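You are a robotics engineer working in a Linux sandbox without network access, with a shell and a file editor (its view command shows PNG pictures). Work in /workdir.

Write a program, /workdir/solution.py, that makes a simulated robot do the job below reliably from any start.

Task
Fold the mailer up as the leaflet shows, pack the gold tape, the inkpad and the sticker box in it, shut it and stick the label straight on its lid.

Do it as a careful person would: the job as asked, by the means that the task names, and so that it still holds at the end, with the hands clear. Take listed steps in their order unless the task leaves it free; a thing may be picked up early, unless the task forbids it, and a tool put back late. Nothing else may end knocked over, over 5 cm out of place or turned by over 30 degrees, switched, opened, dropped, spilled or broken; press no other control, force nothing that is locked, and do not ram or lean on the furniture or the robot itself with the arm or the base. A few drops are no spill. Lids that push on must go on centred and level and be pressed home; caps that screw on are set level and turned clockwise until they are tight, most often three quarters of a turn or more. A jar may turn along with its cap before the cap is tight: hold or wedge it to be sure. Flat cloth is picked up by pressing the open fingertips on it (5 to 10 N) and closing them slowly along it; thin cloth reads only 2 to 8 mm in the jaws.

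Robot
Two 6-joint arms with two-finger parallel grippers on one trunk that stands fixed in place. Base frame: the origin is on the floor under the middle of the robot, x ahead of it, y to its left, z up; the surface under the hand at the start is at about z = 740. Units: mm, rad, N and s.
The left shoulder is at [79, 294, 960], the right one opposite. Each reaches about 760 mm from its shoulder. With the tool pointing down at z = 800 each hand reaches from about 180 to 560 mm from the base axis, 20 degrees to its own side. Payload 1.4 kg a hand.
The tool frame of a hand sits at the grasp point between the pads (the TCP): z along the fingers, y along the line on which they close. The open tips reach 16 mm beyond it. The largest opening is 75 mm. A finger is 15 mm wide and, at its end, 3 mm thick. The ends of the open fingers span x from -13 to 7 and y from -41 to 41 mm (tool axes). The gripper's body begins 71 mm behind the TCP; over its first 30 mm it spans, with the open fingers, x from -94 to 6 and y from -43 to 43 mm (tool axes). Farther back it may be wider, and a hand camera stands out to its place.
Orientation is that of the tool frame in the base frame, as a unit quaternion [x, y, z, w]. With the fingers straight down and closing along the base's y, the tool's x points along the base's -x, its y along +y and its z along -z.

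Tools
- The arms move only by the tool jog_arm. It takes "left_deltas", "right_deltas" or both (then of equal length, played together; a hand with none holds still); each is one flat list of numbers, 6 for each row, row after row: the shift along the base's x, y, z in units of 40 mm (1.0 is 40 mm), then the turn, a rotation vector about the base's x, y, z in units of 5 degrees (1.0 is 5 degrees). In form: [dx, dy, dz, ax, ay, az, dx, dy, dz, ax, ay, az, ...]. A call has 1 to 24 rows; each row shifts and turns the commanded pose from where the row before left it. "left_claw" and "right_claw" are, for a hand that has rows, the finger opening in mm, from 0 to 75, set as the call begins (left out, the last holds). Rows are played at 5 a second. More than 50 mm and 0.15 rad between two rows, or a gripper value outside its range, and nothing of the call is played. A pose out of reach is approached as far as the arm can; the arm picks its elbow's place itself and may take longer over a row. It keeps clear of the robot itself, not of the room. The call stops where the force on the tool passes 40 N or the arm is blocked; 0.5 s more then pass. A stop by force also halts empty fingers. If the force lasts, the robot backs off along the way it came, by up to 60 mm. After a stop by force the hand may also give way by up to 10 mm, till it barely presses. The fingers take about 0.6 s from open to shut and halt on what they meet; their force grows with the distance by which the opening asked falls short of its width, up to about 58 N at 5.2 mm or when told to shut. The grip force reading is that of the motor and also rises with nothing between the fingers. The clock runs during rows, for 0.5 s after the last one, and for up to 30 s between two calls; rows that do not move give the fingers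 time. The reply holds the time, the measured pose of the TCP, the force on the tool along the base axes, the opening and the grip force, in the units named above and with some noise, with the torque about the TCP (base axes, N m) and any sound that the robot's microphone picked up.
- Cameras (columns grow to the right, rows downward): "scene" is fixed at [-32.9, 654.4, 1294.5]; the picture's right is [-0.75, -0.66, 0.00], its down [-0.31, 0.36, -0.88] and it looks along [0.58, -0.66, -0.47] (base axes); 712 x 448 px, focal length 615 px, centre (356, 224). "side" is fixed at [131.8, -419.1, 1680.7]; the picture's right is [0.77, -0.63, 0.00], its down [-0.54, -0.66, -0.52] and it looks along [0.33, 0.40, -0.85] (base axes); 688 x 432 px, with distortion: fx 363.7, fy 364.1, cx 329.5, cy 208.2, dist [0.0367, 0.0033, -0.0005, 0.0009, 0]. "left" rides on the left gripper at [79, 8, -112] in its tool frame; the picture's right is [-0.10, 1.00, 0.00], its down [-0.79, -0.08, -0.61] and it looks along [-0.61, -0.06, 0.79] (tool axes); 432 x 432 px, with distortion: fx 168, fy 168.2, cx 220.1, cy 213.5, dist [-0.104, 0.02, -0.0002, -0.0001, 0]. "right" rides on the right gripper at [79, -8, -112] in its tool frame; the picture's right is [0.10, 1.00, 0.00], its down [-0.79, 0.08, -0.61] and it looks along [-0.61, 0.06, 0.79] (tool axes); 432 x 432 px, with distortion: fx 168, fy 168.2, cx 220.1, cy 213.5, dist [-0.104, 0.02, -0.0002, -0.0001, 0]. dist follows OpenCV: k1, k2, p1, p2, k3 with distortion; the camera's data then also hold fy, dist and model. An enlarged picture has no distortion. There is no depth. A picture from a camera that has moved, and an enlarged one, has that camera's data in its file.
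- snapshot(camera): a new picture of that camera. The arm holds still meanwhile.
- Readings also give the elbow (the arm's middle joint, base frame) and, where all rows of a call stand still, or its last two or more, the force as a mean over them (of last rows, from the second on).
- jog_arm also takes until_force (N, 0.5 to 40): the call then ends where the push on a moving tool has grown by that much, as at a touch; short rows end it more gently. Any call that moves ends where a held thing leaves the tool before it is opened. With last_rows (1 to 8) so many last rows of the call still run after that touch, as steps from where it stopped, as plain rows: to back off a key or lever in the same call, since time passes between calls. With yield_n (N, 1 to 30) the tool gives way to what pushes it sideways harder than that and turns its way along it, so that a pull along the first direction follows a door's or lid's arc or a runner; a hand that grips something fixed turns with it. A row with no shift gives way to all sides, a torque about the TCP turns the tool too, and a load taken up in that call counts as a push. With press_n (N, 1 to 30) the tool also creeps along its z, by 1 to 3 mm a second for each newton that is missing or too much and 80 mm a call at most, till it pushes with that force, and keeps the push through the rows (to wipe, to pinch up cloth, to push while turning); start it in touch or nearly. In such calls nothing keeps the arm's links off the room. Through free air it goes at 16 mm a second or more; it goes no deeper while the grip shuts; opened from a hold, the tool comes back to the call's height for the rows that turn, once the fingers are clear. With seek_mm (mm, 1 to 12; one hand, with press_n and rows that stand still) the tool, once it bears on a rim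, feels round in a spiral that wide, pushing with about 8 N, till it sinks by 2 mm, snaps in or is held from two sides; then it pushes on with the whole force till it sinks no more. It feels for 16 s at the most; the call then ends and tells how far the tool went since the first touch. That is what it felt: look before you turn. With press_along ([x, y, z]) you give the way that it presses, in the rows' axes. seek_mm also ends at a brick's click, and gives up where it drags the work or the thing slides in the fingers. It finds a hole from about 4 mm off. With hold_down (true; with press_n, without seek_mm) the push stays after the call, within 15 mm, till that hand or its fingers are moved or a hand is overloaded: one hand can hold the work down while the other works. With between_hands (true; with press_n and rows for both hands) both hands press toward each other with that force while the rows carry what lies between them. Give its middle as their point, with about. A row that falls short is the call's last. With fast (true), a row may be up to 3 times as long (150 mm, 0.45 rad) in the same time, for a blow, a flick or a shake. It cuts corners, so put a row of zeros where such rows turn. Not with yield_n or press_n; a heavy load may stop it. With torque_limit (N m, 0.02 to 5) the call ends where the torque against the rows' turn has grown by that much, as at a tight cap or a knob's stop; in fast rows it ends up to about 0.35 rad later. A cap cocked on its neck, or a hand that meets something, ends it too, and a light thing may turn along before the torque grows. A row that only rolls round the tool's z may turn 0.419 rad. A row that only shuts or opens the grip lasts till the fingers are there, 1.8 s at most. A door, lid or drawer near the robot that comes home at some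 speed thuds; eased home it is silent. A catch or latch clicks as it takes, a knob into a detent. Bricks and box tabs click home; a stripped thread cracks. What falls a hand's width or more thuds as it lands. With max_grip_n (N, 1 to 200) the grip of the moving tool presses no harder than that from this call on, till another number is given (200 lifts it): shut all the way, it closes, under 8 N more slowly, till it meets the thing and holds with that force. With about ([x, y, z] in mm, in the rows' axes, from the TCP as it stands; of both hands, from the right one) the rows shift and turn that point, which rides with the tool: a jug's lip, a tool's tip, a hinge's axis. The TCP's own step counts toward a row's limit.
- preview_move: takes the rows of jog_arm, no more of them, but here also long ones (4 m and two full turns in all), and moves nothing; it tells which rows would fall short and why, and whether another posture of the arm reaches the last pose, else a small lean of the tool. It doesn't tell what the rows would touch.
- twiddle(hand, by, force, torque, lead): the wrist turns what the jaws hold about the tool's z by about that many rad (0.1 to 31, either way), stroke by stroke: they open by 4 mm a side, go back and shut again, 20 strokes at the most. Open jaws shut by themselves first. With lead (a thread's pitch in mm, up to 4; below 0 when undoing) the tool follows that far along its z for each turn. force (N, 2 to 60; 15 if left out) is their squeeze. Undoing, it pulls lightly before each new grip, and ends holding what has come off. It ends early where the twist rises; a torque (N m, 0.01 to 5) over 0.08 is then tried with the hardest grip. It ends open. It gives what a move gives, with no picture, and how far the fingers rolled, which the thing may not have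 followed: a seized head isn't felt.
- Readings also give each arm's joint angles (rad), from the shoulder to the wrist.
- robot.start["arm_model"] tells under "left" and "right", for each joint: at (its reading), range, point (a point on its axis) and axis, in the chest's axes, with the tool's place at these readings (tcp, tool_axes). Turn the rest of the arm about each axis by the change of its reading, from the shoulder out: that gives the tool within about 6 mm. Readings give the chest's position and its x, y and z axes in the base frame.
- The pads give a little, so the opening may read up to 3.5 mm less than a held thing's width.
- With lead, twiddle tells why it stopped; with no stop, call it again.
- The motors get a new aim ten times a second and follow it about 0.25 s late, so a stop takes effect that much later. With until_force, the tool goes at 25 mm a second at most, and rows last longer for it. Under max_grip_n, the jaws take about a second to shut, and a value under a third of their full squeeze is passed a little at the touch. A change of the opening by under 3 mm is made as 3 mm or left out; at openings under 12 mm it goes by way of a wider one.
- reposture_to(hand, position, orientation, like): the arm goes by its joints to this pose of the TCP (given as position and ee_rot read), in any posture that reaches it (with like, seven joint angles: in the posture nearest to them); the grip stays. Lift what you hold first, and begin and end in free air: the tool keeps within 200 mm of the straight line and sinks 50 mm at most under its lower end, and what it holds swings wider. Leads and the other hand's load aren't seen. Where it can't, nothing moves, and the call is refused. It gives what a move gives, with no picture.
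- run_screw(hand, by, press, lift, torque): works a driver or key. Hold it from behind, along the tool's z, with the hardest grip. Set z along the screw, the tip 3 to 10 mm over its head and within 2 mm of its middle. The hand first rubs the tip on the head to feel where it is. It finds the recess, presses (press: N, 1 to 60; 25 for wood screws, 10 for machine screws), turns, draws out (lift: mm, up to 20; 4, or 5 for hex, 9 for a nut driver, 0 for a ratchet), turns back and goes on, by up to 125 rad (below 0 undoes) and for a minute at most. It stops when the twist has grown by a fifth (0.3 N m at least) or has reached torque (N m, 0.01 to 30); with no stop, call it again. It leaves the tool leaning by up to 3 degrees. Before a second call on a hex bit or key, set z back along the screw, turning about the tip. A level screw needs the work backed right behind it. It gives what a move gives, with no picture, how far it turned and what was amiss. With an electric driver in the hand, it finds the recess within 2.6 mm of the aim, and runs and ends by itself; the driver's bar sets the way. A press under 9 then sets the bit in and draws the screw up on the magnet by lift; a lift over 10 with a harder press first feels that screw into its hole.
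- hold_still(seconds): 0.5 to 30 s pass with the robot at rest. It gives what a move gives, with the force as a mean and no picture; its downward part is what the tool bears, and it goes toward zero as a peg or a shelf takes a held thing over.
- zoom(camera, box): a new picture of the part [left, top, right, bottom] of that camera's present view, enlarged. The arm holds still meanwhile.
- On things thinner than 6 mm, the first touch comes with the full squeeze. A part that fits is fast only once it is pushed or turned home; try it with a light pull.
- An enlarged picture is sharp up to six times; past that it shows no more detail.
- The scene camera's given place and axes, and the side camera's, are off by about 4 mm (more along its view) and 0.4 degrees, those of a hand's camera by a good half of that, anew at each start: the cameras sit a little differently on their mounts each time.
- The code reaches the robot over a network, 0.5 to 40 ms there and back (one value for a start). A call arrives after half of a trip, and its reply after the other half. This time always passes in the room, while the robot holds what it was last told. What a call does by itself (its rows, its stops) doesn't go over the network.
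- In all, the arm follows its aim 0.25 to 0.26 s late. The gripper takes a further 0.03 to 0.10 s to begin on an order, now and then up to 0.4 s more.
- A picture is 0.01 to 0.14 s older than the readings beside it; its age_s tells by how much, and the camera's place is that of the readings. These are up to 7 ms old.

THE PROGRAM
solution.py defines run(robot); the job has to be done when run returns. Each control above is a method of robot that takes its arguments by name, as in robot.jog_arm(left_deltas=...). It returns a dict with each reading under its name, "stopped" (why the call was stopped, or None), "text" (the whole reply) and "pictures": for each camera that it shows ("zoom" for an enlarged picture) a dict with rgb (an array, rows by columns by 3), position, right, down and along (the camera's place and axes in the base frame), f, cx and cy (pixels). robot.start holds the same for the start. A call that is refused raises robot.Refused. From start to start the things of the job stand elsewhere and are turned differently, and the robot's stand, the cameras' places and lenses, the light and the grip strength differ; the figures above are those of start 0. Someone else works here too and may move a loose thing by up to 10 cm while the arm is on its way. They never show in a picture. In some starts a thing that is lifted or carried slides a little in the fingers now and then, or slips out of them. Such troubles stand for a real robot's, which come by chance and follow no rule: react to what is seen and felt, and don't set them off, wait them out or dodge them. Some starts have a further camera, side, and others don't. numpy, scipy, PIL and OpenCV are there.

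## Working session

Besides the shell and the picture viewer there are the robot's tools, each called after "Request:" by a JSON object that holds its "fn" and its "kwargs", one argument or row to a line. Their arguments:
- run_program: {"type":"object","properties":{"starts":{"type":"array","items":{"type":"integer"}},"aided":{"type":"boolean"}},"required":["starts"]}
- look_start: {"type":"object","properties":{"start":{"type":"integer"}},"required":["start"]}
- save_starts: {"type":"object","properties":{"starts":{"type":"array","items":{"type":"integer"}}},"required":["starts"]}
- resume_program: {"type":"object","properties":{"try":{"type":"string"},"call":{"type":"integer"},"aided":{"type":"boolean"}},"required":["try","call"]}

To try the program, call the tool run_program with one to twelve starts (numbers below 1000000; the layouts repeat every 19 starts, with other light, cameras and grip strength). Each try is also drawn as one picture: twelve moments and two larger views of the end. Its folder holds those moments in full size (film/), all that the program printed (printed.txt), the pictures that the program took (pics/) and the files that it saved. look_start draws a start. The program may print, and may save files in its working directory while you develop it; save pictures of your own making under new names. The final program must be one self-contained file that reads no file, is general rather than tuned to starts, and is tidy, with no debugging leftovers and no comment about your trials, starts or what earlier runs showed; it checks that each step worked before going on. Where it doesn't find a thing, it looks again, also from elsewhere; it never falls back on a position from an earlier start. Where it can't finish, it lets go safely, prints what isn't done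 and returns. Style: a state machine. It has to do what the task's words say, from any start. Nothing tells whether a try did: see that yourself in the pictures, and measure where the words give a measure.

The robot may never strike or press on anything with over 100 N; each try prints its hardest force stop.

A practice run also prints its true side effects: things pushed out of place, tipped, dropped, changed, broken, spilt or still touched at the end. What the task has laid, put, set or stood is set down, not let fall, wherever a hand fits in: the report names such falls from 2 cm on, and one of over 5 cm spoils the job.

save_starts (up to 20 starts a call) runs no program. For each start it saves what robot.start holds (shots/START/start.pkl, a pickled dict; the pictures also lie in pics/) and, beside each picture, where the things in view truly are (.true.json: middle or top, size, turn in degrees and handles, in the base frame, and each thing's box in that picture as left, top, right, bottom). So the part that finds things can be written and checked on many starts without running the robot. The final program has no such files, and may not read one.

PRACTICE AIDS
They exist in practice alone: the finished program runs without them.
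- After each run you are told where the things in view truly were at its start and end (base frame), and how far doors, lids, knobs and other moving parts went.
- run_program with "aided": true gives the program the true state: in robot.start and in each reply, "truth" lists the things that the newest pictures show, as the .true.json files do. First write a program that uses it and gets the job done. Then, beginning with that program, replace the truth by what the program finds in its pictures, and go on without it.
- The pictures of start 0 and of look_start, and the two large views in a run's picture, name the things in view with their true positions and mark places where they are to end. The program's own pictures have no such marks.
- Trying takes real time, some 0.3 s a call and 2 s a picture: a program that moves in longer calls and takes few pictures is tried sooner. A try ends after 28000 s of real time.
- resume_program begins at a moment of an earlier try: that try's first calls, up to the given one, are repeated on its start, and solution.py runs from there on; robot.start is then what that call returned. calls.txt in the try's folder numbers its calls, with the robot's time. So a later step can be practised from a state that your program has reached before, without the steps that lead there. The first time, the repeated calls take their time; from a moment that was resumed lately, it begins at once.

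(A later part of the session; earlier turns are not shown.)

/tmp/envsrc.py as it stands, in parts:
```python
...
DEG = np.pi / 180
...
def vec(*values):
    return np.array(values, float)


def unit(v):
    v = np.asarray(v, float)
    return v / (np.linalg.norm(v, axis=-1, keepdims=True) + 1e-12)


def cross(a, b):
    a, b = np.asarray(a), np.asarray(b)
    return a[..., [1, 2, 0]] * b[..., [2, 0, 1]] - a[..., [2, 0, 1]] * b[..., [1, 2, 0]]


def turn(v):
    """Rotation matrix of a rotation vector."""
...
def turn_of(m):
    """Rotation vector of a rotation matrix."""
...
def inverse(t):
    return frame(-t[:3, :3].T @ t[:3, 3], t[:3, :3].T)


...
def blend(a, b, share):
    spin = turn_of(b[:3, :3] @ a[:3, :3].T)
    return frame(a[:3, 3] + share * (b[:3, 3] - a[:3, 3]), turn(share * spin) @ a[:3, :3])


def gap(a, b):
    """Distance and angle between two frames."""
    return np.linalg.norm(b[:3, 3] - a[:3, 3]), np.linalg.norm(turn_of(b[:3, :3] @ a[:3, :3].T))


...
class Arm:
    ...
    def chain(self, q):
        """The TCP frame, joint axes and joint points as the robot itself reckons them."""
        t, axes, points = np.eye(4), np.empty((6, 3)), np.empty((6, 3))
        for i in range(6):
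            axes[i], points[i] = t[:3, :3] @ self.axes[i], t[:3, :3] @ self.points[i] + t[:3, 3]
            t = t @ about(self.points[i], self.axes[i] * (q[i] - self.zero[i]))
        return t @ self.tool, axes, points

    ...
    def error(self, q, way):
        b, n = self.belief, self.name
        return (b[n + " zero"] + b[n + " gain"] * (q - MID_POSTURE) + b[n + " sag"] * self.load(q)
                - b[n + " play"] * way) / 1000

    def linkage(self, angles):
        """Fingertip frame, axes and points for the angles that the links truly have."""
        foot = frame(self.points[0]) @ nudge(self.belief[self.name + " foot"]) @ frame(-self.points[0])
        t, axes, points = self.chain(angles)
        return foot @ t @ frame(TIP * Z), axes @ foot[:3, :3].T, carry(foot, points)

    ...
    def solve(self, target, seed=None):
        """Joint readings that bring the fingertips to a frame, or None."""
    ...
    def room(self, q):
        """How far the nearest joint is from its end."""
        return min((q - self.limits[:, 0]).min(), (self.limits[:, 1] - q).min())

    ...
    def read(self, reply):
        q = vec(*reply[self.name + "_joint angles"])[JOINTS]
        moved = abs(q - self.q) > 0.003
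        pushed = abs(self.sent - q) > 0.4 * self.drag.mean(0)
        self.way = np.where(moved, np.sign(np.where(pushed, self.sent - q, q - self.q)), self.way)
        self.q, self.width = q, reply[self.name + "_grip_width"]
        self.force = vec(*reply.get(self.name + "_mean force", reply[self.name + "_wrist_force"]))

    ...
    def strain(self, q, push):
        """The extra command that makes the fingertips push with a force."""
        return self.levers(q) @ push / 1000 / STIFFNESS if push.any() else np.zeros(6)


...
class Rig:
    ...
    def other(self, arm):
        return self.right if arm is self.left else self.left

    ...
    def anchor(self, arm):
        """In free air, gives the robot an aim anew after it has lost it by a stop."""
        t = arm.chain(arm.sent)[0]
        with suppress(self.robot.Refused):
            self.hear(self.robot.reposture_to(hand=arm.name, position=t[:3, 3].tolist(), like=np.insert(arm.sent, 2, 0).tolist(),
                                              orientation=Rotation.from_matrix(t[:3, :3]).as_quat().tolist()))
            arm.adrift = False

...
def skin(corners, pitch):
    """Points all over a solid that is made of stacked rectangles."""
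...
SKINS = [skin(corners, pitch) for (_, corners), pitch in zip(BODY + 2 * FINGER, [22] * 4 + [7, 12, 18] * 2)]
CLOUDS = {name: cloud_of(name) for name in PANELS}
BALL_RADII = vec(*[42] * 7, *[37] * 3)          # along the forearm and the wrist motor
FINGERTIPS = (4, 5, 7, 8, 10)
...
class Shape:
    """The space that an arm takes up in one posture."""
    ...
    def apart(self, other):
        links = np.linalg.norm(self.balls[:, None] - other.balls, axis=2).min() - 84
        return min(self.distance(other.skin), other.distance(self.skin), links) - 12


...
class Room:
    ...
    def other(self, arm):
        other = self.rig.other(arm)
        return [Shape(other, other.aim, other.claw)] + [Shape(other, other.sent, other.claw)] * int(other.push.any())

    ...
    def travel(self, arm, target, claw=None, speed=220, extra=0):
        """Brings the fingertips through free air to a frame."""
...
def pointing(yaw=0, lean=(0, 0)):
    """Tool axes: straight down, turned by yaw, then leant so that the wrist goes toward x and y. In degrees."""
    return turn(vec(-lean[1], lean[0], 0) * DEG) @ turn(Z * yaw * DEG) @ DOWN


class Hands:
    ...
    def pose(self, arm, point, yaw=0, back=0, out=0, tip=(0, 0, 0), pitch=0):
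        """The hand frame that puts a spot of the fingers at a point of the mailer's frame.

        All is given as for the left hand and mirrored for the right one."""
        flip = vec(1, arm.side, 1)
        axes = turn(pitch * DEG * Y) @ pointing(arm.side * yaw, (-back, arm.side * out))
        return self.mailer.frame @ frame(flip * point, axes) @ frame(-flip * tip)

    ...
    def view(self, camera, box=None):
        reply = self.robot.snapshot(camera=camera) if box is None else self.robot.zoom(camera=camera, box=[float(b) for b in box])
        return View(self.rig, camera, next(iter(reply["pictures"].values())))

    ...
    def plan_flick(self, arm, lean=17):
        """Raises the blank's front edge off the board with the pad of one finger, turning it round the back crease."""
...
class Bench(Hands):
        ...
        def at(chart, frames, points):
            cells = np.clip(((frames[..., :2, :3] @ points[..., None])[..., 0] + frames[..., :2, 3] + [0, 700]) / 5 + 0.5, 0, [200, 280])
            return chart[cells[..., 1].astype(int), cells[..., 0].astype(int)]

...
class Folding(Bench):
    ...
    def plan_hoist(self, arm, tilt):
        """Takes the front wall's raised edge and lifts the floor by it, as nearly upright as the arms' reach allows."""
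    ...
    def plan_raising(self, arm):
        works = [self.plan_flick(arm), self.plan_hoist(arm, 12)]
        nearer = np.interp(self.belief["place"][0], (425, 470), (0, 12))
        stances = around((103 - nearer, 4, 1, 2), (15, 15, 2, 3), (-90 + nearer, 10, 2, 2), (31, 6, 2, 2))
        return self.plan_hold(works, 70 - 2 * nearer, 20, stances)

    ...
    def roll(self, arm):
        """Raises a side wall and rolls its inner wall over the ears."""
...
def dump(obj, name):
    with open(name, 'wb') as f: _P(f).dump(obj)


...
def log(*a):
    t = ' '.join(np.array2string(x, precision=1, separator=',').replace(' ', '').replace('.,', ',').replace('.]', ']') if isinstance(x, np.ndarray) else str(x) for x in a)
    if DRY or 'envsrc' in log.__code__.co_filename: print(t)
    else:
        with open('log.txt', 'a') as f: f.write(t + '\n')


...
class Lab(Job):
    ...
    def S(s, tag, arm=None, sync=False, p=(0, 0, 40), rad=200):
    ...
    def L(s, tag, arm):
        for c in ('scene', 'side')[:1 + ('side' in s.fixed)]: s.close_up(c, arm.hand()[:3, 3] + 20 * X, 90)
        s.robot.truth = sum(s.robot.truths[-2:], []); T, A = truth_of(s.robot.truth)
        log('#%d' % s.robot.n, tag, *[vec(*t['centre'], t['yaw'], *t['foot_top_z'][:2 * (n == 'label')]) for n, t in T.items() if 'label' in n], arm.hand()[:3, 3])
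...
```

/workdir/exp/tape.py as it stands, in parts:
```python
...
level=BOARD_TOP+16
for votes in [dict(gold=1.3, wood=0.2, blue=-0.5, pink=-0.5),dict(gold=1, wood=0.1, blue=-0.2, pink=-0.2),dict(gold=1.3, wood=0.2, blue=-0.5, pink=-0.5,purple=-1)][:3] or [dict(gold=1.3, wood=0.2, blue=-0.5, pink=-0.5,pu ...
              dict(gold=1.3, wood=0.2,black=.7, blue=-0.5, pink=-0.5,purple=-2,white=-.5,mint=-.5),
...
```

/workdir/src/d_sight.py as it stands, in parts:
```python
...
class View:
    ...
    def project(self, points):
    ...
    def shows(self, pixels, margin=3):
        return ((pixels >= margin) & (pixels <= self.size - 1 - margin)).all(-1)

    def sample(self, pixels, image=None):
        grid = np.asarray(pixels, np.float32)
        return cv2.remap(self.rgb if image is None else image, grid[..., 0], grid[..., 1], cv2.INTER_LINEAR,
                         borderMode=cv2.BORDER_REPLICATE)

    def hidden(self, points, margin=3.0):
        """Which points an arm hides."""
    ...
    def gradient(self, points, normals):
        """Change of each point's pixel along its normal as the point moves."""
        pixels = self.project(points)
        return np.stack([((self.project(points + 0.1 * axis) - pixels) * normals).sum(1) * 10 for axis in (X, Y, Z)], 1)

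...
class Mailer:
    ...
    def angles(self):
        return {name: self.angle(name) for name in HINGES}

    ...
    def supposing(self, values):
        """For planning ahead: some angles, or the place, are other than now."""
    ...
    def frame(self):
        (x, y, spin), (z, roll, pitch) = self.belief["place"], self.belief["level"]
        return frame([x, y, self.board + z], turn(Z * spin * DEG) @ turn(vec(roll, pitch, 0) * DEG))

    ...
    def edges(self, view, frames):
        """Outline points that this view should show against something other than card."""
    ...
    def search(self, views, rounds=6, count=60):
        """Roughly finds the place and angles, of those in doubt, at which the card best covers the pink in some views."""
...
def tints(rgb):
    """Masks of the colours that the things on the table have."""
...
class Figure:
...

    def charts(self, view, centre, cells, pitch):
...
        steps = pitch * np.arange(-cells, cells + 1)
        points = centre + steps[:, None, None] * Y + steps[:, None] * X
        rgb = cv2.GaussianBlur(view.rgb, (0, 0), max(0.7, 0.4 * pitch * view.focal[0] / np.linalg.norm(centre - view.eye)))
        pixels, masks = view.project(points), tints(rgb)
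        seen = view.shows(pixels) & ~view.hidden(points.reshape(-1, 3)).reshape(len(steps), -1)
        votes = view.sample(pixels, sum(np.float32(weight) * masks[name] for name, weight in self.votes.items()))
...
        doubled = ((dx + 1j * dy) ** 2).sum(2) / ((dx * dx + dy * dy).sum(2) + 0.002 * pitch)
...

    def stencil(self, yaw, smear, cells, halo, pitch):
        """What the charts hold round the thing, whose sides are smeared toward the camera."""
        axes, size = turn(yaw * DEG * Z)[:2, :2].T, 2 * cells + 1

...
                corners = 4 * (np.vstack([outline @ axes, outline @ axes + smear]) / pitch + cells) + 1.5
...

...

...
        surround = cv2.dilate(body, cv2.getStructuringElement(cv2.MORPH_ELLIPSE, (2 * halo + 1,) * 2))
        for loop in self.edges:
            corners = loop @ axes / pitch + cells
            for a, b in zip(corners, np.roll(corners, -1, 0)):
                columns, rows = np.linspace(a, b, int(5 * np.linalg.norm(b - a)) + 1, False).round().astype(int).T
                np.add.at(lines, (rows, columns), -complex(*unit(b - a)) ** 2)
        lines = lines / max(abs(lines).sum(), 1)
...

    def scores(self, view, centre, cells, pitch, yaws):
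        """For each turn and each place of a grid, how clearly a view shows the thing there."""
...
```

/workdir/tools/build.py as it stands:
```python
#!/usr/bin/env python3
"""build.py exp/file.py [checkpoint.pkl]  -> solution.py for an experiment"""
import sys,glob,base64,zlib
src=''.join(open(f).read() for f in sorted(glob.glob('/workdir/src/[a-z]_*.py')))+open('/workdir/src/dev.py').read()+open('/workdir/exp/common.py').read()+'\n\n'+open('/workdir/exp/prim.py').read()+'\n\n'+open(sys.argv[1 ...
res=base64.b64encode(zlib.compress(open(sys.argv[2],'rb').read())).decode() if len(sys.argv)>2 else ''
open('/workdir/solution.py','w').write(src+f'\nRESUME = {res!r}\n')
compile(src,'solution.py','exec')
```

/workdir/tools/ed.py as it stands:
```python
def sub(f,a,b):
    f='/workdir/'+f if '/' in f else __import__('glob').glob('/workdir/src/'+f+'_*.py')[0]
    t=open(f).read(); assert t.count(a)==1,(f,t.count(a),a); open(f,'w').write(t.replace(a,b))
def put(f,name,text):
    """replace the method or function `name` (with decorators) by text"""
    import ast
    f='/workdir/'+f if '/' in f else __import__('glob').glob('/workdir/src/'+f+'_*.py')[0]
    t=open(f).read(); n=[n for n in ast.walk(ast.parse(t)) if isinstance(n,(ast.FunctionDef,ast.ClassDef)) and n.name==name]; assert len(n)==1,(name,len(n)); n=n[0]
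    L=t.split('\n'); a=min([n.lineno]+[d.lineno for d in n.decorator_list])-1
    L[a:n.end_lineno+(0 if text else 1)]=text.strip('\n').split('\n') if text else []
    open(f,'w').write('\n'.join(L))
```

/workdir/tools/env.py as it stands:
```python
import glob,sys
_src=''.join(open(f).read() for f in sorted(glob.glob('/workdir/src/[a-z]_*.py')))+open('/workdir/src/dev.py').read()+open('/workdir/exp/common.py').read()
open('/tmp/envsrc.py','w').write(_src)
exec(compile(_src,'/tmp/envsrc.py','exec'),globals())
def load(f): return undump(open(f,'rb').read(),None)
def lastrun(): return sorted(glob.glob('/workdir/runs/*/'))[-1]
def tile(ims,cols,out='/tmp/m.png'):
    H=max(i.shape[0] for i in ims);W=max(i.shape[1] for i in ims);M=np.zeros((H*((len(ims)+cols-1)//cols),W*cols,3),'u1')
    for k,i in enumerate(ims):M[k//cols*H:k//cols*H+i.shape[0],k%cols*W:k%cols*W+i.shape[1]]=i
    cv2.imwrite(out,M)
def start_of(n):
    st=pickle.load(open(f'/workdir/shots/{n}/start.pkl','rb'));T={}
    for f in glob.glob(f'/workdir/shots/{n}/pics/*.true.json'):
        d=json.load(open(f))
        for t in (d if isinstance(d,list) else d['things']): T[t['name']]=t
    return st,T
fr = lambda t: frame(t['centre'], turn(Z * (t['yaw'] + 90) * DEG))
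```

```bash
cd /workdir && cat > /tmp/e.py <<'E'
exec(open('/workdir/tools/ed.py').read())
put('d','charts','''
    def charts(self, view, centre, cells, pitch):
        """A view laid out on a level grid: each cell's colour vote, the doubled direction of its edge and its brightness."""
        steps = pitch * np.arange(-cells, cells + 1)
        points = centre + steps[:, None, None] * Y + steps[:, None] * X
        rgb = cv2.GaussianBlur(view.rgb, (0, 0), max(0.7, 0.4 * pitch * view.focal[0] / np.linalg.norm(centre - view.eye)))
        pixels, masks = view.project(points), tints(rgb)
        seen = view.shows(pixels) & ~view.hidden(points.reshape(-1, 3)).reshape(len(steps), -1)
        votes = view.sample(pixels, sum(np.float32(weight) * masks[name] for name, weight in self.votes.items()))
        light = view.sample(pixels, np.log(rgb + 15))
        dy, dx = np.gradient(light, axis=(0, 1))
        doubled = ((dx + 1j * dy) ** 2).sum(2) / ((dx * dx + dy * dy).sum(2) + 0.002 * pitch)
        bright = np.tanh(5 * (light[..., 0] - cv2.GaussianBlur(light[..., 0], (0, 0), 7 / pitch)))
        return (np.dstack([votes, doubled.real, doubled.imag, bright]) * seen[..., None]).astype(np.float32)
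''')
put('d','stencil','''
    def stencil(self, yaw, smear, cells, halo, pitch):
        """What the charts hold round the thing, whose sides are smeared toward the camera."""
        axes, size = turn(yaw * DEG * Z)[:2, :2].T, 2 * cells + 1

        def filled(outlines, smear=0):
            mask = np.zeros((4 * size, 4 * size), np.uint8)
            for outline in outlines:
                corners = 4 * (np.vstack([outline @ axes, outline @ axes + smear]) / pitch + cells) + 1.5
                cv2.fillConvexPoly(mask, cv2.convexHull((8 * corners).round().astype(np.int32)), 255, shift=3)
            return cv2.resize(mask, (size, size), interpolation=cv2.INTER_AREA).astype(np.float32)

        def contrast(part, whole):
            return part / part.sum() - (whole - part) / (whole - part).sum()

        body, lines = filled(self.outlines, smear), np.zeros((size, size), complex)
        surround = cv2.dilate(body, cv2.getStructuringElement(cv2.MORPH_ELLIPSE, (2 * halo + 1,) * 2))
        for loop in self.edges:
            corners = loop @ axes / pitch + cells
            for a, b in zip(corners, np.roll(corners, -1, 0)):
                columns, rows = np.linspace(a, b, int(5 * np.linalg.norm(b - a)) + 1, False).round().astype(int).T
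                np.add.at(lines, (rows, columns), -complex(*unit(b - a)) ** 2)
        lines = lines / max(abs(lines).sum(), 1)
        ring = contrast(filled(self.edges[:1]) - filled(self.edges[1:]), body) if self.edges[1:] else 0 * body
        return np.dstack([contrast(body, surround), lines.real, lines.imag, 0.7 * ring]).astype(np.float32) / 2
''')
sub('exp/tape.py',"for votes in [dict(","for votes in [dict(gold=1.3, wood=0.2, blue=-0.5, pink=-0.5),dict(gold=1, wood=0.1, blue=-0.2, pink=-0.2),dict(gold=1.3, wood=0.2, blue=-0.5, pink=-0.5,purple=-1)][:3] or [dict(")
E
python3 /tmp/e.py && python3 exp/tape.py
```

```text
47
[0.35 0.71 0.77 0.79 0.85 0.88 0.9  0.92 0.92 0.93] [0.63 0.63 0.64 0.64 0.65 0.67] [2.83 3.35 3.5  4.27] [3.81 4.03 4.61 5.  ]
[0.29 0.64 0.68 0.71 0.76 0.81 0.83 0.83 0.83 0.84] [0.54 0.54 0.55 0.55 0.55 0.59] [2.83 3.35 4.   4.27] [3.81 4.03 4.71 5.  ]
[0.35 0.71 0.77 0.79 0.85 0.88 0.9  0.92 0.92 0.93] [0.46 0.47 0.47 0.47 0.47 0.48] [2.83 3.35 3.5  4.27] [3.81 4.03 4.61 5.  ]
```

```bash
cd /workdir && python3 - <<'E'
exec(open('/workdir/tools/ed.py').read())
sub('d','gold=1.3, wood=0.2, blue=-0.5, pink=-0.5)','gold=1.3, wood=0.2, blue=-0.5, pink=-0.5, purple=-1)')
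E
cat > /tmp/a.py <<'E'
exec(open('/workdir/tools/env.py').read())
def parts(a,b):
    out=[]
    for A,B,t in ((a,b,'L'),(b,a,'R')):
        off=np.cumsum([0]+[len(s) for s in SKINS])
        for k,(T,pl,_) in enumerate(A.solids):
            P=pl@inverse(T);d=(P[:,:3]@B.skin.T+P[:,3:]).max(0);i=d.argmin();out.append((round(d[i]),t+'solid%d'%k,'skin%d'%(np.searchsorted(off,i,'right')-1)))
        d=np.linalg.norm(B.skin[:,None]-A.balls,axis=2)-BALL_RADII;i,j=np.unravel_index(d.argmin(),d.shape);out.append((round(d[i,j]),t+'ball%d'%j,'skin%d'%(np.searchsorted(off,i,'right')-1)))
    d=np.linalg.norm(a.balls[:,None]-b.balls,axis=2)-84;i,j=np.unravel_index(d.argmin(),d.shape);out.append((round(d[i,j]),'Lball%d'%i,'Rball%d'%j))
    return sorted(out)[:2]
for r in ['092_start11/ck_raise_walls','092_start7/ck_raise_walls','092_start3/ck_raise_walls','092_start6/ck_raise_walls','092_start14/ck_raise_walls']:
    s,n=load(f'runs/{r}.pkl');h=s.plan_raising(s.left);f=s.plan_flick(s.left);print(r,vec(*h.option),h.merit,vec(*f.option))
    q=s.right.solve(h.keys[1].frame);H=Shape(s.right,q+s.right.strain(q,h.keys[1].push),h.keys[1].width)
    for k in f.keys[3:4]+f.keys[-3:]:
        q=s.left.solve(k.frame);S=Shape(s.left,q+s.left.strain(q,k.push),k.width);print('  ',k.angles and round(k.angles['floor']),round(S.apart(H)),parts(S,H))
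E
python3 /tmp/a.py; sed -n '64,68p' runs/092_start11/calls.txt | cut -c1-400; grep -h "would meet" runs/09[0-2]*/log.txt | wc -l; grep -c "would meet" runs/092*/log.txt
```

```text
092_start11/ck_raise_walls [ 111.   15. -100.   37.] 5.351298634430009 [11.  0.]
   0 33 [(52, 'Rsolid5', 'skin0'), (53, 'Lsolid0', 'skin6')]
   32 26 [(38, 'Lball9', 'Rball3'), (40, 'Rsolid5', 'skin4')]
   45 7 [(19, 'Lball9', 'Rball2'), (45, 'Rsolid5', 'skin7')]
   None 26 [(38, 'Lball9', 'Rball1'), (57, 'Rsolid5', 'skin4')]
092_start7/ck_raise_walls [ 103.  -15. -100.   37.] -0.9163741790310946 [17.  0.]
   0 33 [(53, 'Lsolid0', 'skin6'), (54, 'Rsolid5', 'skin0')]
   32 19 [(31, 'Lball9', 'Rball3'), (36, 'Rsolid5', 'skin4')]
   45 1 [(13, 'Lball9', 'Rball2'), (40, 'Rsolid5', 'skin7')]
   None 21 [(33, 'Lball9', 'Rball1'), (68, 'Rsolid5', 'skin4')]
092_start3/ck_raise_walls [107.  15. -90.  43.] 2.9426560016352488 [17.  0.]
   0 33 [(56, 'Rsolid5', 'skin6'), (60, 'Lball9', 'Rball3')]
   32 19 [(31, 'Lball9', 'Rball2'), (46, 'Rsolid5', 'skin4')]
   45 21 [(33, 'Lball9', 'Rball2'), (51, 'Rsolid5', 'skin7')]
   None 30 [(42, 'Lball9', 'Rball1'), (73, 'Rball3', 'skin0')]
092_start6/ck_raise_walls [110.2  15.  -89.2  37. ] 6.860543797192349 [17.  0.]
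   0 33 [(55, 'Lsolid4', 'skin6'), (55, 'Rsolid5', 'skin5')]
   32 33 [(57, 'Lball9', 'Rball2'), (61, 'Rsolid5', 'skin7')]
   45 33 [(57, 'Rball5', 'skin6'), (63, 'Lball9', 'Rball3')]
   None 33 [(77, 'Lball9', 'Rball1'), (82, 'Rball3', 'skin0')]
092_start14/ck_raise_walls [ 98.6   0.  -85.6  43. ] 1.7437969036995813 [17.  0.]
   0 28 [(40, 'Lball9', 'Rball3'), (49, 'Lsolid4', 'skin6')]
   32 33 [(52, 'Rball5', 'skin6'), (55, 'Lball9', 'Rball3')]
   45 33 [(48, 'Rball5', 'skin6'), (69, 'Lball9', 'Rball3')]
   None 33 [(70, 'Rball4', 'skin6'), (80, 'Lball9', 'Rball2')]
64 109.8 s jog_arm
65 111.6 s jog_arm
66 111.6 s snapshot
67 112.3 s jog_arm
68 113.2 s jog_arm
12
runs/092_start1/log.txt:0
runs/092_start11/log.txt:7
runs/092_start14/log.txt:0
runs/092_start18/log.txt:0
runs/092_start3/log.txt:3
runs/092_start4/log.txt:0
runs/092_start6/log.txt:0
runs/092_start7/log.txt:2
```

```bash
cd /workdir && cat > exp/e30.py <<'E'
def experiment(s, rig, L, R):
    rnd = np.random.default_rng(1); out = []
    s.room.travel(L, frame([300, 260, 900], pointing(-70, (-5, 5))), 30); rig.anchor(L)
    for place, p, yaw, back, o in [((323, -12, 3), (111, 15, 40), -100, 0, 37), ((420, 0, 3), (107, 15, 40), -90, 0, 43), ((370, -100, -13), (103, -15, 40), -100, 0, 31),
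                                   ((405, 20, 0), (-52, 50, 60), -90, 0, 25), ((405, 20, 0), (0, 60, 70), 0, 24, 10), ((405, 20, 0), (0, 45, 80), -45, 5, 25)]:
        with s.mailer.supposing({'place': place}): t = s.pose(R, vec(*p), yaw, back, o)
        s.room.travel(R, t, 40); rig.anchor(R); H = Shape(R, R.sent, 40); n = 0
        while n < 70:
            with s.mailer.supposing({'place': place}):
                if n < 40: t = s.pose(L, rnd.uniform((-130, -40, 0), (-20, 70, 170)), rnd.uniform(-105, -70), rnd.uniform(-10, 25), rnd.uniform(-12, 15))
                else: t = s.pose(L, rnd.uniform((-100, -60, 0), (100, 70, 150)), rnd.uniform(-105, 40), rnd.uniform(-25, 35), rnd.uniform(-10, 40))
            q = L.solve(t)
            if q is None or not -25 < Shape(L, q, 30).apart(H) < 22: continue
            a, b = L.chain(L.sent)[0], L.chain(q)[0]; n += 1
            r = s.robot.preview_move(left_deltas=[float(x) for x in np.r_[(b - a)[:3, 3] / 40, turn_of(b[:3, :3] @ a[:3, :3].T) / (5 * DEG)]])
            out.append((R.sent.copy(), L.sent.copy(), q, r['text']))
    dump((s, out), 'prev.pkl')
E
tools/build.py exp/e30.py runs/092_start11/ck_raise_walls.pkl
```

```text
(no output)
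```

Request:
{"fn": "resume_program", "kwargs": {
  "try": "092_start11",
  "call": 27,
  "aided": true
}}

```text
start 11: the program ran to its end; ended at 70 s after 434 calls; force stops 0; side effects: none; picture: runs/093_start11/film.png
truly, at the start (base frame, mm): mailer middle [323.0, -12.0, 753.0], turned -87.0 degrees; gold tape middle [335.0, 349.0, 760.0], turned 71.0 degrees; mailer inside top [327.0, -12.0, 755.0], turned -87.0 degrees; inkpad middle [561.0, 263.0, 760.0], turned -34.0 degrees; sticker box middle [480.0, 362.0, 760.0], turned 172.0 degrees; label middle [444.0, -295.0, 827.0], turned -87.0 degrees; mailer front wall middle [247.0, -16.0, 753.0], turned to 0.0 degrees (shut 90.0, open 0.0); mailer right front ear middle [254.0, -126.0, 753.0], turned to -0.0 degrees (shut 90.0, open 0.0); mailer right outer wall middle [330.0, -128.0, 753.0], turned to 0.0 degrees (shut 90.0, open 0.0); mailer right wall top middle [332.0, -157.0, 753.0], turned to -0.0 degrees (shut 90.0, open 0.0); mailer back wall middle [400.0, -7.0, 753.0], turned to -0.0 degrees (shut 90.0, open 0.0); mailer left front ear middle [241.0, 93.0, 753.0], turned to -0.0 degrees (shut 90.0, open 0.0); blue project board middle [396.0, -8.0, 746.0], turned -87.0 degrees; mailer left outer wall middle [317.0, 104.0, 753.0], turned to 0.0 degrees (shut 90.0, open 0.0); mailer right back ear middle [405.0, -117.0, 753.0], turned to 0.0 degrees (shut 90.0, open 0.0); mailer right inner wall middle [333.0, -185.0, 753.0], turned to -0.0 degrees (shut 90.0, open 0.0)
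truly, at the end (base frame, mm): mailer middle [323.0, -12.0, 753.0], turned -87.0 degrees; gold tape middle [335.0, 349.0, 760.0], turned 71.0 degrees; mailer inside top [327.0, -12.0, 755.0], turned -87.0 degrees; inkpad middle [561.0, 263.0, 760.0], turned -34.0 degrees; sticker box middle [480.0, 362.0, 760.0], turned 172.0 degrees; label middle [444.0, -295.0, 827.0], turned -87.0 degrees; mailer back wall middle [400.0, -7.0, 753.0], turned to -0.0 degrees (shut 90.0, open 0.0); blue project board middle [396.0, -8.0, 746.0], turned -87.0 degrees; mailer lid middle [476.0, -3.0, 753.0], turned to -0.0 degrees (shut 90.0, open 0.0); mailer right back ear middle [405.0, -117.0, 753.0], turned to 0.0 degrees (shut 90.0, open 0.0); mailer right lid wing middle [482.0, -101.0, 753.0], turned to 0.0 degrees (shut 90.0, open 0.0); mailer right outer wall middle [330.0, -128.0, 753.0], turned to 0.0 degrees (shut 90.0, open 0.0); mailer left back ear middle [392.0, 102.0, 753.0], turned to 0.0 degrees (shut 90.0, open 0.0); mailer right wall top middle [332.0, -157.0, 753.0], turned to -0.0 degrees (shut 90.0, open 0.0); mailer left lid wing middle [471.0, 95.0, 753.0], turned to 0.0 degrees (shut 90.0, open 0.0); mailer tuck flap middle [547.0, 1.0, 753.0], turned to -0.0 degrees (shut 90.0, open 0.0)
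truly, parts that move: mailer front wall turns from 90 (shut) to 0 (open) degrees: 0 at the start, 0 to 0 on the way, 0 at the end; mailer right front ear turns from 90 (shut) to 0 (open) degrees: -0 at the start, -0 to -0 on the way, -0 at the end; mailer right outer wall turns from 90 (shut) to 0 (open) degrees: 0 at the start, 0 to 0 on the way, 0 at the end; mailer right wall top turns from 90 (shut) to 0 (open) degrees: -0 at the start, -0 to -0 on the way, -0 at the end; mailer back wall turns from 90 (shut) to 0 (open) degrees: -0 at the start, -0 to -0 on the way, -0 at the end; mailer left front ear turns from 90 (shut) to 0 (open) degrees: -0 at the start, -0 to -0 on the way, -0 at the end; mailer left outer wall turns from 90 (shut) to 0 (open) degrees: 0 at the start, 0 to 0 on the way, 0 at the end; mailer right back ear turns from 90 (shut) to 0 (open) degrees: 0 at the start, 0 to 0 on the way, 0 at the end
```

```bash
cd /workdir && cat > exp/prev.py <<'E'
exec(open('/workdir/tools/env.py').read())
def parts(a,b):
    out=[]
    for A,B,t in ((a,b,'L'),(b,a,'R')):
        off=np.cumsum([0]+[len(s) for s in SKINS])
        for k,(T,pl,_) in enumerate(A.solids):
            P=pl@inverse(T);d=(P[:,:3]@B.skin.T+P[:,3:]).max(0);i=d.argmin();out.append((round(d[i]),t+'solid%d'%k,'skin%d'%(np.searchsorted(off,i,'right')-1)))
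        d=np.linalg.norm(B.skin[:,None]-A.balls,axis=2)-BALL_RADII;i,j=np.unravel_index(d.argmin(),d.shape);out.append((round(d[i,j]),t+'ball%d'%j,'skin%d'%(np.searchsorted(off,i,'right')-1)))
    d=np.linalg.norm(a.balls[:,None]-b.balls,axis=2)-84;i,j=np.unravel_index(d.argmin(),d.shape);out.append((round(d[i,j]),'Lball%d'%i,'Rball%d'%j))
    return sorted(out)[0]
s,out=load(sorted(glob.glob('runs/*/prev.pkl'))[-1]);L,R=s.rig.arms
def ik(t,q):
    for _ in range(20):
        T,ax,pt=L.chain(q);m=np.r_[t[:3,3]-T[:3,3],200*turn_of(t[:3,:3]@T[:3,:3].T)];J=np.vstack([cross(ax,T[:3,3]-pt).T,200*ax.T]);q=q+np.linalg.solve(J.T@J+np.eye(6),J.T@m)
    return q
B=[];Fr=[]
for qr,q0,q,text in out:
    m=re.search(r'other arm; short by ([\d.]+) mm',text);a,b=L.chain(q0)[0],L.chain(q)[0]
    if m: sh=1-float(m[1])/gap(a,b)[0];B.append((qr,ik(blend(a,b,sh),q)))
    elif 'short' not in text: Fr.append((qr,q))
if __name__=='__main__':
    print(len(B),len(Fr),len(out));print(out[0][3][:300])
    for nm,S in (('boundary',B),('free',Fr)):
        G={}
        for qr,q in S:
            p=parts(Shape(L,q,30),Shape(R,qr,40));G.setdefault(p[1:],[]).append(p[0])
        print(nm)
        for k in sorted(G): print(' ',*k,len(G[k]),*np.percentile(G[k],[0,50,100]).round().astype(int))
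E
python3 exp/prev.py
```

```text
74 346 420
every row is in reach
boundary
  Lball9 Rball1 1 36 36 36
  Lball9 Rball2 8 -2 10 20
  Lball9 Rball3 4 -11 -3 21
  Lball9 Rball4 2 -10 -8 -7
  Lball9 Rball5 5 -6 -4 1
  Lball9 Rball6 10 -2 4 8
  Lball9 Rball7 1 0 0 0
  Lball9 Rball8 1 3 3 3
  Lball9 Rball9 3 -9 -5 3
  Lball9 skin0 6 10 11 16
  Lball9 skin1 5 -13 1 4
  Lball9 skin2 2 -9 -8 -8
  Lball9 skin3 1 -3 -3 -3
  Lball9 skin6 2 1 8 15
  Lsolid0 skin5 2 -7 -1 5
  Lsolid0 skin6 4 -12 -9 2
  Lsolid1 skin6 1 1 1 1
  Lsolid6 skin0 1 -10 -10 -10
  Rball9 skin1 1 2 2 2
  Rsolid0 skin4 1 -4 -4 -4
  Rsolid0 skin6 2 -9 -7 -5
  Rsolid1 skin6 3 -6 -2 6
  Rsolid1 skin9 3 -8 -5 1
  Rsolid5 skin0 1 2 2 2
  Rsolid5 skin9 1 -5 -5 -5
  Rsolid6 skin0 1 -4 -4 -4
  Rsolid6 skin4 1 -3 -3 -3
  Rsolid6 skin8 1 -7 -7 -7
free
  Lball5 Rball9 1 25 25 25
  Lball6 Rball2 2 16 22 29
  Lball6 Rball3 5 17 22 29
  Lball6 Rball4 4 20 24 33
  Lball6 Rball5 1 30 30 30
  Lball9 Rball1 1 29 29 29
  Lball9 Rball2 9 -5 23 32
  Lball9 Rball3 28 -11 14 33
  Lball9 Rball4 42 -11 22 34
  Lball9 Rball5 12 -1 15 31
  Lball9 Rball6 10 -6 10 32
  Lball9 Rball7 4 -11 -6 9
  Lball9 Rball9 10 -13 2 20
  Lball9 skin0 2 -2 12 26
  Lball9 skin1 4 -7 8 30
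  Lball9 skin2 1 -9 -9 -9
  Lball9 skin6 1 10 10 10
  Lsolid0 skin0 5 -12 9 33
  Lsolid0 skin1 2 -2 5 12
  Lsolid0 skin2 4 -8 6 22
  Lsolid0 skin4 3 -13 23 30
  Lsolid0 skin5 5 -10 18 25
  Lsolid0 skin6 17 -13 0 28
  Lsolid0 skin8 2 -1 3 7
  Lsolid0 skin9 1 21 21 21
  Lsolid1 skin2 1 8 8 8
  Lsolid1 skin6 2 -10 6 22
  Lsolid1 skin9 2 -13 -6 0
  Lsolid2 skin0 2 -11 10 31
  Lsolid2 skin1 1 29 29 29
  Lsolid2 skin2 2 24 28 33
  Lsolid2 skin4 1 9 9 9
  Lsolid2 skin5 2 -3 8 20
  Lsolid2 skin6 3 -13 3 25
  Lsolid4 skin6 1 22 22 22
  Lsolid5 skin0 2 -5 -4 -3
  Lsolid5 skin6 3 0 6 29
  Lsolid6 skin0 5 -10 -8 4
  Lsolid6 skin1 3 -8 10 24
  Lsolid6 skin2 2 -3 -2 -2
  Lsolid6 skin3 1 11 11 11
  Lsolid6 skin5 1 20 20 20
  Lsolid6 skin6 5 -5 9 21
  Lsolid7 skin2 1 21 21 21
  Lsolid7 skin4 1 15 15 15
  Lsolid7 skin6 8 2 19 30
  Lsolid7 skin9 1 4 4 4
  Lsolid8 skin6 3 2 22 31
  Lsolid8 skin9 2 -5 11 27
  Lsolid9 skin0 1 1 1 1
  Lsolid9 skin1 1 28 28 28
  Lsolid9 skin2 3 -1 0 28
  Lsolid9 skin3 1 -2 -2 -2
  Lsolid9 skin4 1 -7 -7 -7
  Lsolid9 skin6 6 -11 -2 11
  Lsolid9 skin9 3 -11 -8 21
  Rball9 skin9 1 14 14 14
  Rsolid0 skin0 2 -4 4 11
  Rsolid0 skin2 1 -6 -6 -6
  Rsolid0 skin5 2 -13 1 15
  Rsolid0 skin6 7 -1 4 8
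  Rsolid0 skin7 4 -13 22 29
  Rsolid0 skin8 2 2 5 8
  Rsolid0 skin9 8 -13 7 32
  Rsolid1 skin2 1 -13 -13 -13
  Rsolid1 skin6 11 -8 1 28
  Rsolid2 skin0 3 2 8 26
  Rsolid2 skin2 1 10 10 10
  Rsolid2 skin5 1 9 9 9
  Rsolid2 skin6 6 -10 16 24
  Rsolid2 skin9 4 2 16 20
  Rsolid4 skin8 1 13 13 13
  Rsolid5 skin0 3 5 32 34
  Rsolid5 skin5 1 32 32 32
  Rsolid5 skin6 2 19 26 32
  Rsolid5 skin7 1 -6 -6 -6
  Rsolid5 skin9 5 10 26 32
  Rsolid6 skin0 5 -10 -4 20
  Rsolid6 skin4 2 11 16 21
  Rsolid6 skin5 3 -12 -11 27
  Rsolid6 skin6 8 -11 8 26
  Rsolid6 skin7 2 -2 13 28
  Rsolid6 skin8 4 -7 18 30
  Rsolid6 skin9 4 -8 3 22
  Rsolid9 skin0 1 -8 -8 -8
  Rsolid9 skin7 2 12 18 24
  Rsolid9 skin9 1 22 22 22
```

```bash
cd /workdir && cat > /tmp/a.py <<'E'
__name__='x'
exec(open('/workdir/exp/prev.py').read())
def loc(qr,q):
    S=Shape(L,q,30);h,ax,j=R.linkage(qr+R.error(qr,0));u=unit(j[3]-j[2]);n=cross(u,ax[2]);e=j[2]+45*n;u=unit(j[3]-e);n=cross(u,ax[2]);return (S.balls[9]-e)@np.c_[u,n,ax[2]],n[2],ax[2][1]
print(loc(*B[0])[1:])
for nm,S in (('B',B),('F',Fr)):
    rows=[]
    for qr,q in S:
        p=parts(Shape(L,q,30),Shape(R,qr,40))
        if p[1]=='Lball9' and p[2][:5]=='Rball' and int(p[2][5])<6 and (nm=='B' or p[0]<14 or int(p[2][5])<3): rows.append((*loc(qr,q)[0].round().astype(int).tolist(),p[0]))
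    print(nm,*sorted(rows))
E
python3 /tmp/a.py
```

```text
(np.float64(0.736101439917244), np.float64(0.8725196177697226))
B (63, -3, 118, 36) (77, -94, 44, 20) (88, -55, 78, 12) (92, -60, 64, 4) (92, 27, 77, -2) (100, -69, 62, 10) (102, -43, 76, 5) (102, -25, 89, 10) (104, -62, 73, 13) (121, -58, 44, -11) (123, -86, 60, 21) (123, -57, 52, -7) (140, -54, 64, 1) (158, -35, 64, -10) (177, -56, 53, -7) (193, -35, 69, -4) (198, -40, 67, -4) (216, -19, 77, -5) (220, -36, 69, -6) (220, -2, 85, 1)
F (42, -73, 86, 29) (75, -76, 56, 11) (77, -45, 106, 31) (78, -64, 85, 23) (88, -74, 82, 26) (89, -84, 79, 31) (90, -87, 60, 22) (101, -60, 50, -5) (102, -33, 110, 32) (106, -32, 92, 16) (115, -59, 71, 9) (115, -44, 86, 13) (115, -17, 84, 3) (116, -35, 70, -5) (120, 30, 77, -1) (124, -74, 47, 4) (124, -1, 90, 6) (125, -78, 49, 8) (136, -52, 57, -6) (138, -14, 71, -11) (141, -44, 57, -11) (141, 5, 90, 7) (143, 39, 65, -6) (149, -37, 82, 8) (150, 18, 78, -1) (151, -48, 81, 12) (156, -61, 75, 13) (163, -54, 58, -5) (163, -50, 75, 6) (164, -77, 38, 2) (164, 6, 94, 10) (165, -32, 88, 10) (166, -3, 94, 10) (167, -75, 59, 12) (169, -54, 49, -11) (170, -43, 58, -11) (172, -12, 89, 6) (173, -64, 57, 2) (177, 33, 80, 2) (180, -58, 72, 9) (183, -19, 90, 9) (187, 44, 73, 3) (193, -75, 51, 9) (202, -70, 52, 4) (214, -18, 81, -1) (232, -10, 82, 1) (233, -17, 88, 7)
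```

```bash
cd /workdir && python3 - <<'E'
exec(open('/workdir/tools/ed.py').read())
sub('e','BALL_RADII = vec(*[42] * 7, *[37] * 3)          # along the forearm and the wrist motor','BALL_RADII = vec(72, 72, 62, 51, 42, 42, 42, 38, 38, 38)        # from the elbow along the forearm and the wrist motor')
sub('e','links = np.linalg.norm(self.balls[:, None] - other.balls, axis=2).min() - 84','links = (np.linalg.norm(self.balls[:, None] - other.balls, axis=2) - BALL_RADII[:, None] - BALL_RADII).min() - 3')
sub('h','works = [self.plan_flick(arm), self.plan_hoist(arm, 12)]','works = [self.plan_flick(arm, 11), self.plan_flick(arm), self.plan_hoist(arm, 12)]')
E
cat > /tmp/a.py <<'E'
exec(open('/workdir/tools/env.py').read())
for r in [11,7,3,6,14,1]:
    s,n=load(f'runs/092_start{r}/ck_raise_walls.pkl')
    try: h=s.plan_raising(s.left);print(r,s.belief['place'],vec(*h.option),round(h.merit,1))
    except Trouble as e: print(r,e)
E
python3 /tmp/a.py; sed -n '/== turn_box/,$p' runs/092_start7/log.txt | cut -c1-230 | head -90
```

```text
11 [323.6 -10.4   3.2] [107.  30. -90.  43.] 2.6
plan plan_hold r [99,15,-90,43] room -3 work 12
7 [ 368.8 -103.1  -13.2] [ 99.  15. -90.  43.] -4.0
plan plan_hold r [107,15,-90,43] room -3 aim 1
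3 [415.4  -0.5   3.1] [107.  15. -90.  43.] -3.8
6 [427.9  58.4   0.1] [110.2  15.  -89.2  37. ] 6.9
14 [441.4  58.8   3.3] [ 98.6   0.  -85.6  43. ] 1.7
1 [461.4   3.9   3.1] [ 97.3  15.  -90.3  43. ] 1.6
== turn_box 423 t 732
#425 gold tape 0.68 [-3.2,2.2,-0]
#425 inkpad 0.85 [-5.2,-0.2,-1.4]
#425 sticker box 1.26 [-0.5,-0.2,-0.7]
place [405,20,40] 4.2
#439 saw 0.95   at [406,18,40] err [0.5,-2,-0]
== first_good 439 t 763
#441 inkpad 1.09 [-0.3,-0.5,0.8]
inkpad width 33.6 [-11.2,24,62]
#451 saw 0.80   at [406,18,40] err [0.3,-1.4,0.1]
     l [-3,-52,9] miss [0,-1,2] F [1,-1,2] w 33.6
#457 inkpad 0.74 [-0.1,-1.5,-1]
== second_good 457 t 795
#460 gold tape 0.93 [-0.2,-0.3,-0]
gold tape width 38.9 [-30,18,68]
#470 saw 0.88   at [406,18,40] err [0.5,-1.7,0.3]
     l [-4,-10,8] miss [-1,-1,1] F [1,0,1] w 38.9
#477 gold tape 0.63 [0.5,-1.9,-0]
== third_good 477 t 832
#480 sticker box 1.32 [0.7,-1.8,-0.2]
sticker box width 43.5 [-49.2,18,72]
#490 saw 0.89   at [407,18,40] err [-0.6,-0.8,0.1]
     l [-3,39,7] miss [0,-0,1] F [1,-0,2] w 43.5
#496 sticker box 0.88 [-0.1,-1.8,0.8]
== left_wing 496 t 870
place [405,20,0] 6.0
#509 saw 0.85   at [403,18,1] err [-0.1,-0.9,-0.1]
#516 twisted LW=82 [403,17,753,1,0]
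#523 held lid=-5 LW=152 [404,17,753,0,0]
#531 saw 0.87 lid=-1 LW=90  at [404,17,0] err [-0.4,0.3,0.6]
gauge left wing 90.0 0.18 true 90.2
== right_wing 533 t 932
place [430,50,-12] 5.0
#545 saw 0.87   at [432,51,-11] err [-0.6,-1.2,-0.4]
#550 twisted RW=80 [432,52,753,-11,0]
#557 held lid=-4 RW=137 [433,52,753,-11,0]
#565 saw 0.88 lid=-2 RW=81  at [433,52,-11] err [-0.9,-0.3,-0.2]
gauge right wing 80.0 0.14 true 81.0
== flap 567 t 997
#571 saw 0.93   at [433,52,-11] err [-0.8,-1.2,-0.3]
#578 saw 0.92 lid=5 flap=75 lid=5(1) at [432,51,-10] err [0.2,-1.7,-0.8]
== lid 578 t 1014
#585 handed lid=3 flap=46 [409,42,753,-23,0]
#587 108 back=91 [409,42,753,-23,0]
#589 118 lid=0 [409,42,753,-23,0]
   ! 593 stopped in row 15 (left hand): the arm was blocked (hand on something outside); the commanded pose is now the measured one
TROUBLE <run_path>.Trouble: a move was stopped in row 15 (left hand): the arm was blocked (hand on something outside); the commanded pose is now the measured one shut:2405 follow:1351 glide:443 play:428 send:350 take_up:363
#607 saw 0.64 lid=14 RW=65 RT=95 RI=84 lid=14(4) RW=65(98) RT=95(89) RI=84(90) at [305,58,26] err [0.2,-1.5,0.5]
== flap1 607 t 1067
no plan plan_twist r [(-inf, ('reach', 0), [40.0, 36.0, 79.0])] (-inf, ('reach', 0), [48.0, 48.0, 79.0])
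TROUBLE <run_path>.Trouble: the right hand has no room for this twist_flap:2351 approach:1375 <lambda>:2351 plan_twist:2347 choose:1181
#618 saw 0.72 flap=44 flap=44(130) RW=65(92) RT=95(89) at [305,58,26] err [0.1,-0.5,0.4]
== flap2 618 t 1084
no plan plan_twist r [(-inf, ('reach', 0), [40.0, 36.0, 79.0])] (-inf, ('reach', 0), [48.0, 48.0, 79.0])
TROUBLE <run_path>.Trouble: the right hand has no room for this twist_flap:2351 approach:1375 <lambda>:2351 plan_twist:2347 choose:1181
#629 saw 0.77  RW=65(91) RT=95(89) at [305,58,26] err [0.3,-0.3,0.3]
```

```bash
cd /workdir && ls runs/092_start7/pics | tail -24 | tr '\n' ' '; for s in 1 3 6 14; do echo "--- $s"; sed -n '/== flap/,$p' runs/092_start$s/log.txt | cut -c1-170 | tr '\n' '|'; echo; done
```

```text
635_left.json 635_left.png 637_left.json 637_left.png 639_left.json 639_left.png 655_zoom.json 655_zoom.png 656_left.json 656_left.png 657_right.json 657_right.png 667_zoom.json 667_zoom.png 668_left.json 668_left.png 669_right.json 669_right.png 678_zoom.json 678_zoom.png 679_left.json 679_left.png 680_right.json 680_right.png --- 1
== flap 680 t 1148|#684 saw 0.90  LT=93(89) at [404,22,0] err [-2,0.9,0.1]|#691 saw 0.81 lid=5 flap=79 lid=5(-3) flap=79(74) at [404,22,1] err [0.2,1.5,-0.6]|== lid 691 t 1165|#697 handed lid=2 flap=73 [406,21,754,0,1]|#699 108 flap=91 [406,21,754,0,0]|#701 118 lid=9 flap=119 [406,21,753,0,0]|#705 cranked back=91 lid=74 flap=126 [403,22,753,1,0]|#707 saw 0.91  LW=89(85) LT=93(89) at [403,22,1] err [-2.4,0.8,0.3]|#710 taken over  [404,22,753,1,0]|#713 out lid=81 flap=98 [410,20,753,-3,0]|#715 down lid=91 flap=88 [409,19,753,-4,0]|#717 pressed  [409,19,753,-4,0]|#723 saw 0.91  LT=93(89) at [409,19,-4] err [-1.8,1.1,0.4]|== peel_label 723 t 1210|#727 label 1.11 [-2.5,0.9,0]|peel lag 4|peel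 lag 3|peel lag 4|peel lag 2|peel lag 2|peel lag 1|#743 peeled [553,-298,897,-89,868,926] [607,-262,789,-86] [532.5,-267.2,921.9]|== stick_label 743 t 1254|#748 saw 0.91  LW=89(84) LT=93(89) at [409,19,-4] err [-1.9,0.9,0.4]|#756 hover [413,19,823,-95,806,840] [396.6,58.8,836.1]|#759 laid [410,19,808,-94,803,814] [390.7,60.2,812.1]|#763 dabbed [410,20,808,-94,802,813] [390.8,59.5,810.8]|#766 open [410,20,806,-94,802,810] [394.2,57.3,811.5]|#769 out [410,20,804,-94,802,806] [366,58.6,812.5]|#787 end [410,20,804,-93,802,806] [348.4,-175.3,895.2]|
--- 3
== flap 579 t 976|#583 saw 0.86   at [406,20,0] err [-1.2,3.1,-0.1]|#590 saw 0.75 lid=4 flap=78 lid=4(-2) at [406,20,0] err [-0,2.8,-0]|== lid 590 t 993|#596 handed  [406,20,756,0,3]|#598 108 flap=111 [406,20,754,0,1]|#600 118 flap=127 [406,20,753,0,0]|#604 cranked back=92 lid=74 flap=139 [395,24,753,2,0]|#606 saw 0.90  flap=139(128) at [395,24,2] err [-2.1,0.3,-0.2]|#609 taken over flap=141 [396,24,753,2,0]|#612 out lid=80 flap=98 [404,23,753,-3,0]|#614 down lid=91 flap=88 [404,23,753,-3,0]|#616 pressed  [404,23,753,-3,0]|#622 saw 0.89  LW=89(85) at [404,23,-3] err [-1.8,2.5,-0.5]|== peel_label 622 t 1038|#626 label 1.10 [-1.8,1.6,0]|peel lag 2|peel lag 5|peel lag 3|peel lag 6|peel lag 6|peel lag 5|#641 peeled [520,-297,904,-91,875,932] [575,-265,789,-89] [501.6,-265.8,927.2]|== stick_label 641 t 1081|#646 saw 0.76  LW=89(85) at [404,23,-3] err [-2.3,1.5,-0.6]|#654 hover [407,22,827,-95,810,844] [391.9,62.8,836.6]|#657 laid [404,23,809,-93,804,814] [386.5,63.2,810.3]|#661 dabbed [403,23,808,-93,802,813] [386.8,63.6,809.6]|#664 open [403,23,807,-93,802,811] [389,62.9,811.9]|#667 out [403,23,804,-93,802,806] [359.2,64.4,812.6]|#685 end [399,24,804,-93,802,805] [343.1,-171.7,896.8]|
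--- 6
== flap 560 t 977|#564 saw 0.85   at [404,17,11] err [0.2,1.7,0.4]|#571 saw 0.86 lid=5 flap=75 flap=75(79) RW=87(83) at [403,15,12] err [-0.3,4.1,0.6]|== lid 571 t 995|#577 handed  [404,15,755,12,2]|#579 108 flap=113 [404,15,753,12,0]|#581 118 flap=127 [404,15,753,12,0]|#586 cranked back=91 lid=74 flap=117 [407,15,753,12,0]|#588 saw 0.93  flap=117(127) LW=88(83) at [407,15,12] err [-1.3,1.7,0]|#591 taken over lid=77 [407,15,753,12,0]|#594 out lid=82 flap=97 [412,15,753,9,0]|#596 down lid=92 flap=88 [412,15,753,9,0]|#598 pressed  [412,15,753,9,0]|#604 saw 0.93  lid=91(85) RW=89(83) at [412,15,9] err [-0.5,1.4,-0.4]|== peel_label 604 t 1042|#608 label 1.03 [-1,1.8,0]|peel lag 4|peel lag 2|peel lag 4|peel lag 4|peel lag 4|peel lag 4|#623 peeled [529,-200,901,-87,873,928] [586,-234,789,-90] [512.3,-228.9,926.4]|== stick_label 623 t 1082|#627 saw 0.90  lid=91(84) RW=89(83) at [412,15,9] err [-1.1,1.8,-0.2]|#635 hover [415,17,825,-81,808,843] [403.2,-20.9,835.8]|#638 laid [414,15,808,-82,803,813] [400.2,-22.7,811.3]|#642 dabbed [414,15,808,-82,802,813] [400.5,-22.7,811.3]|#645 open [414,15,808,-82,802,813] [403.9,-21.6,816.5]|#648 out [414,15,804,-82,802,805] [370.8,-28.3,814.9]|#666 end [411,14,804,-82,802,805] [388.5,-186.1,886.3]|
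--- 14
== flap 509 t 874|#513 saw 0.93  RW=88(97) at [428,22,0] err [1.2,-0.4,-0.2]|#520 saw 0.84 lid=5 flap=79 LW=84(80) RW=88(96) at [428,22,0] err [3.2,-1,0.5]|== lid 520 t 892|#526 handed  [428,22,756,0,3]|#528 108 flap=110 [428,22,755,0,2]|#530 118 flap=128 [428,22,753,0,0]|#535 cranked back=91 lid=74 flap=124 LW=88 [426,23,753,-1,0]|#537 saw 0.94  LW=88(78) at [426,23,-1] err [-0.1,1,0.6]|#540 taken over  [426,23,753,-1,0]|#543 out lid=81 flap=98 [430,23,753,-3,0]|#545 down lid=92 flap=88 [430,23,753,-3,0]|#547 pressed  [430,23,753,-3,0]|#553 saw 0.91  RW=89(95) at [430,23,-3] err [1.5,-0.1,0.1]|== peel_label 553 t 939|#557 label 1.09 [2.5,-0.6,-0]|peel lag 2|peel lag 9|peel lag 3|peel lag 3|peel lag 4|peel lag 3|#572 peeled [536,-225,905,-92,876,934] [594,-194,789,-89] [523.1,-197,925.3]|== stick_label 572 t 980|#577 saw 0.91  LW=89(78) at [430,23,-3] err [0.2,-0.3,-0.3]|#585 hover [427,24,820,-95,806,834] [416.9,59,827.6]|#588 laid [426,25,807,-93,803,811] [412.6,61.7,807.3]|#592 dabbed [426,26,806,-93,802,811] [412.6,62,806.8]|#595 open [426,26,806,-93,802,810] [415.3,61.6,812.5]|#598 out [426,26,804,-93,802,806] [385.7,61.9,813]|#616 end [415,26,804,-93,802,805] [365.5,-172.5,887.8]|
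```

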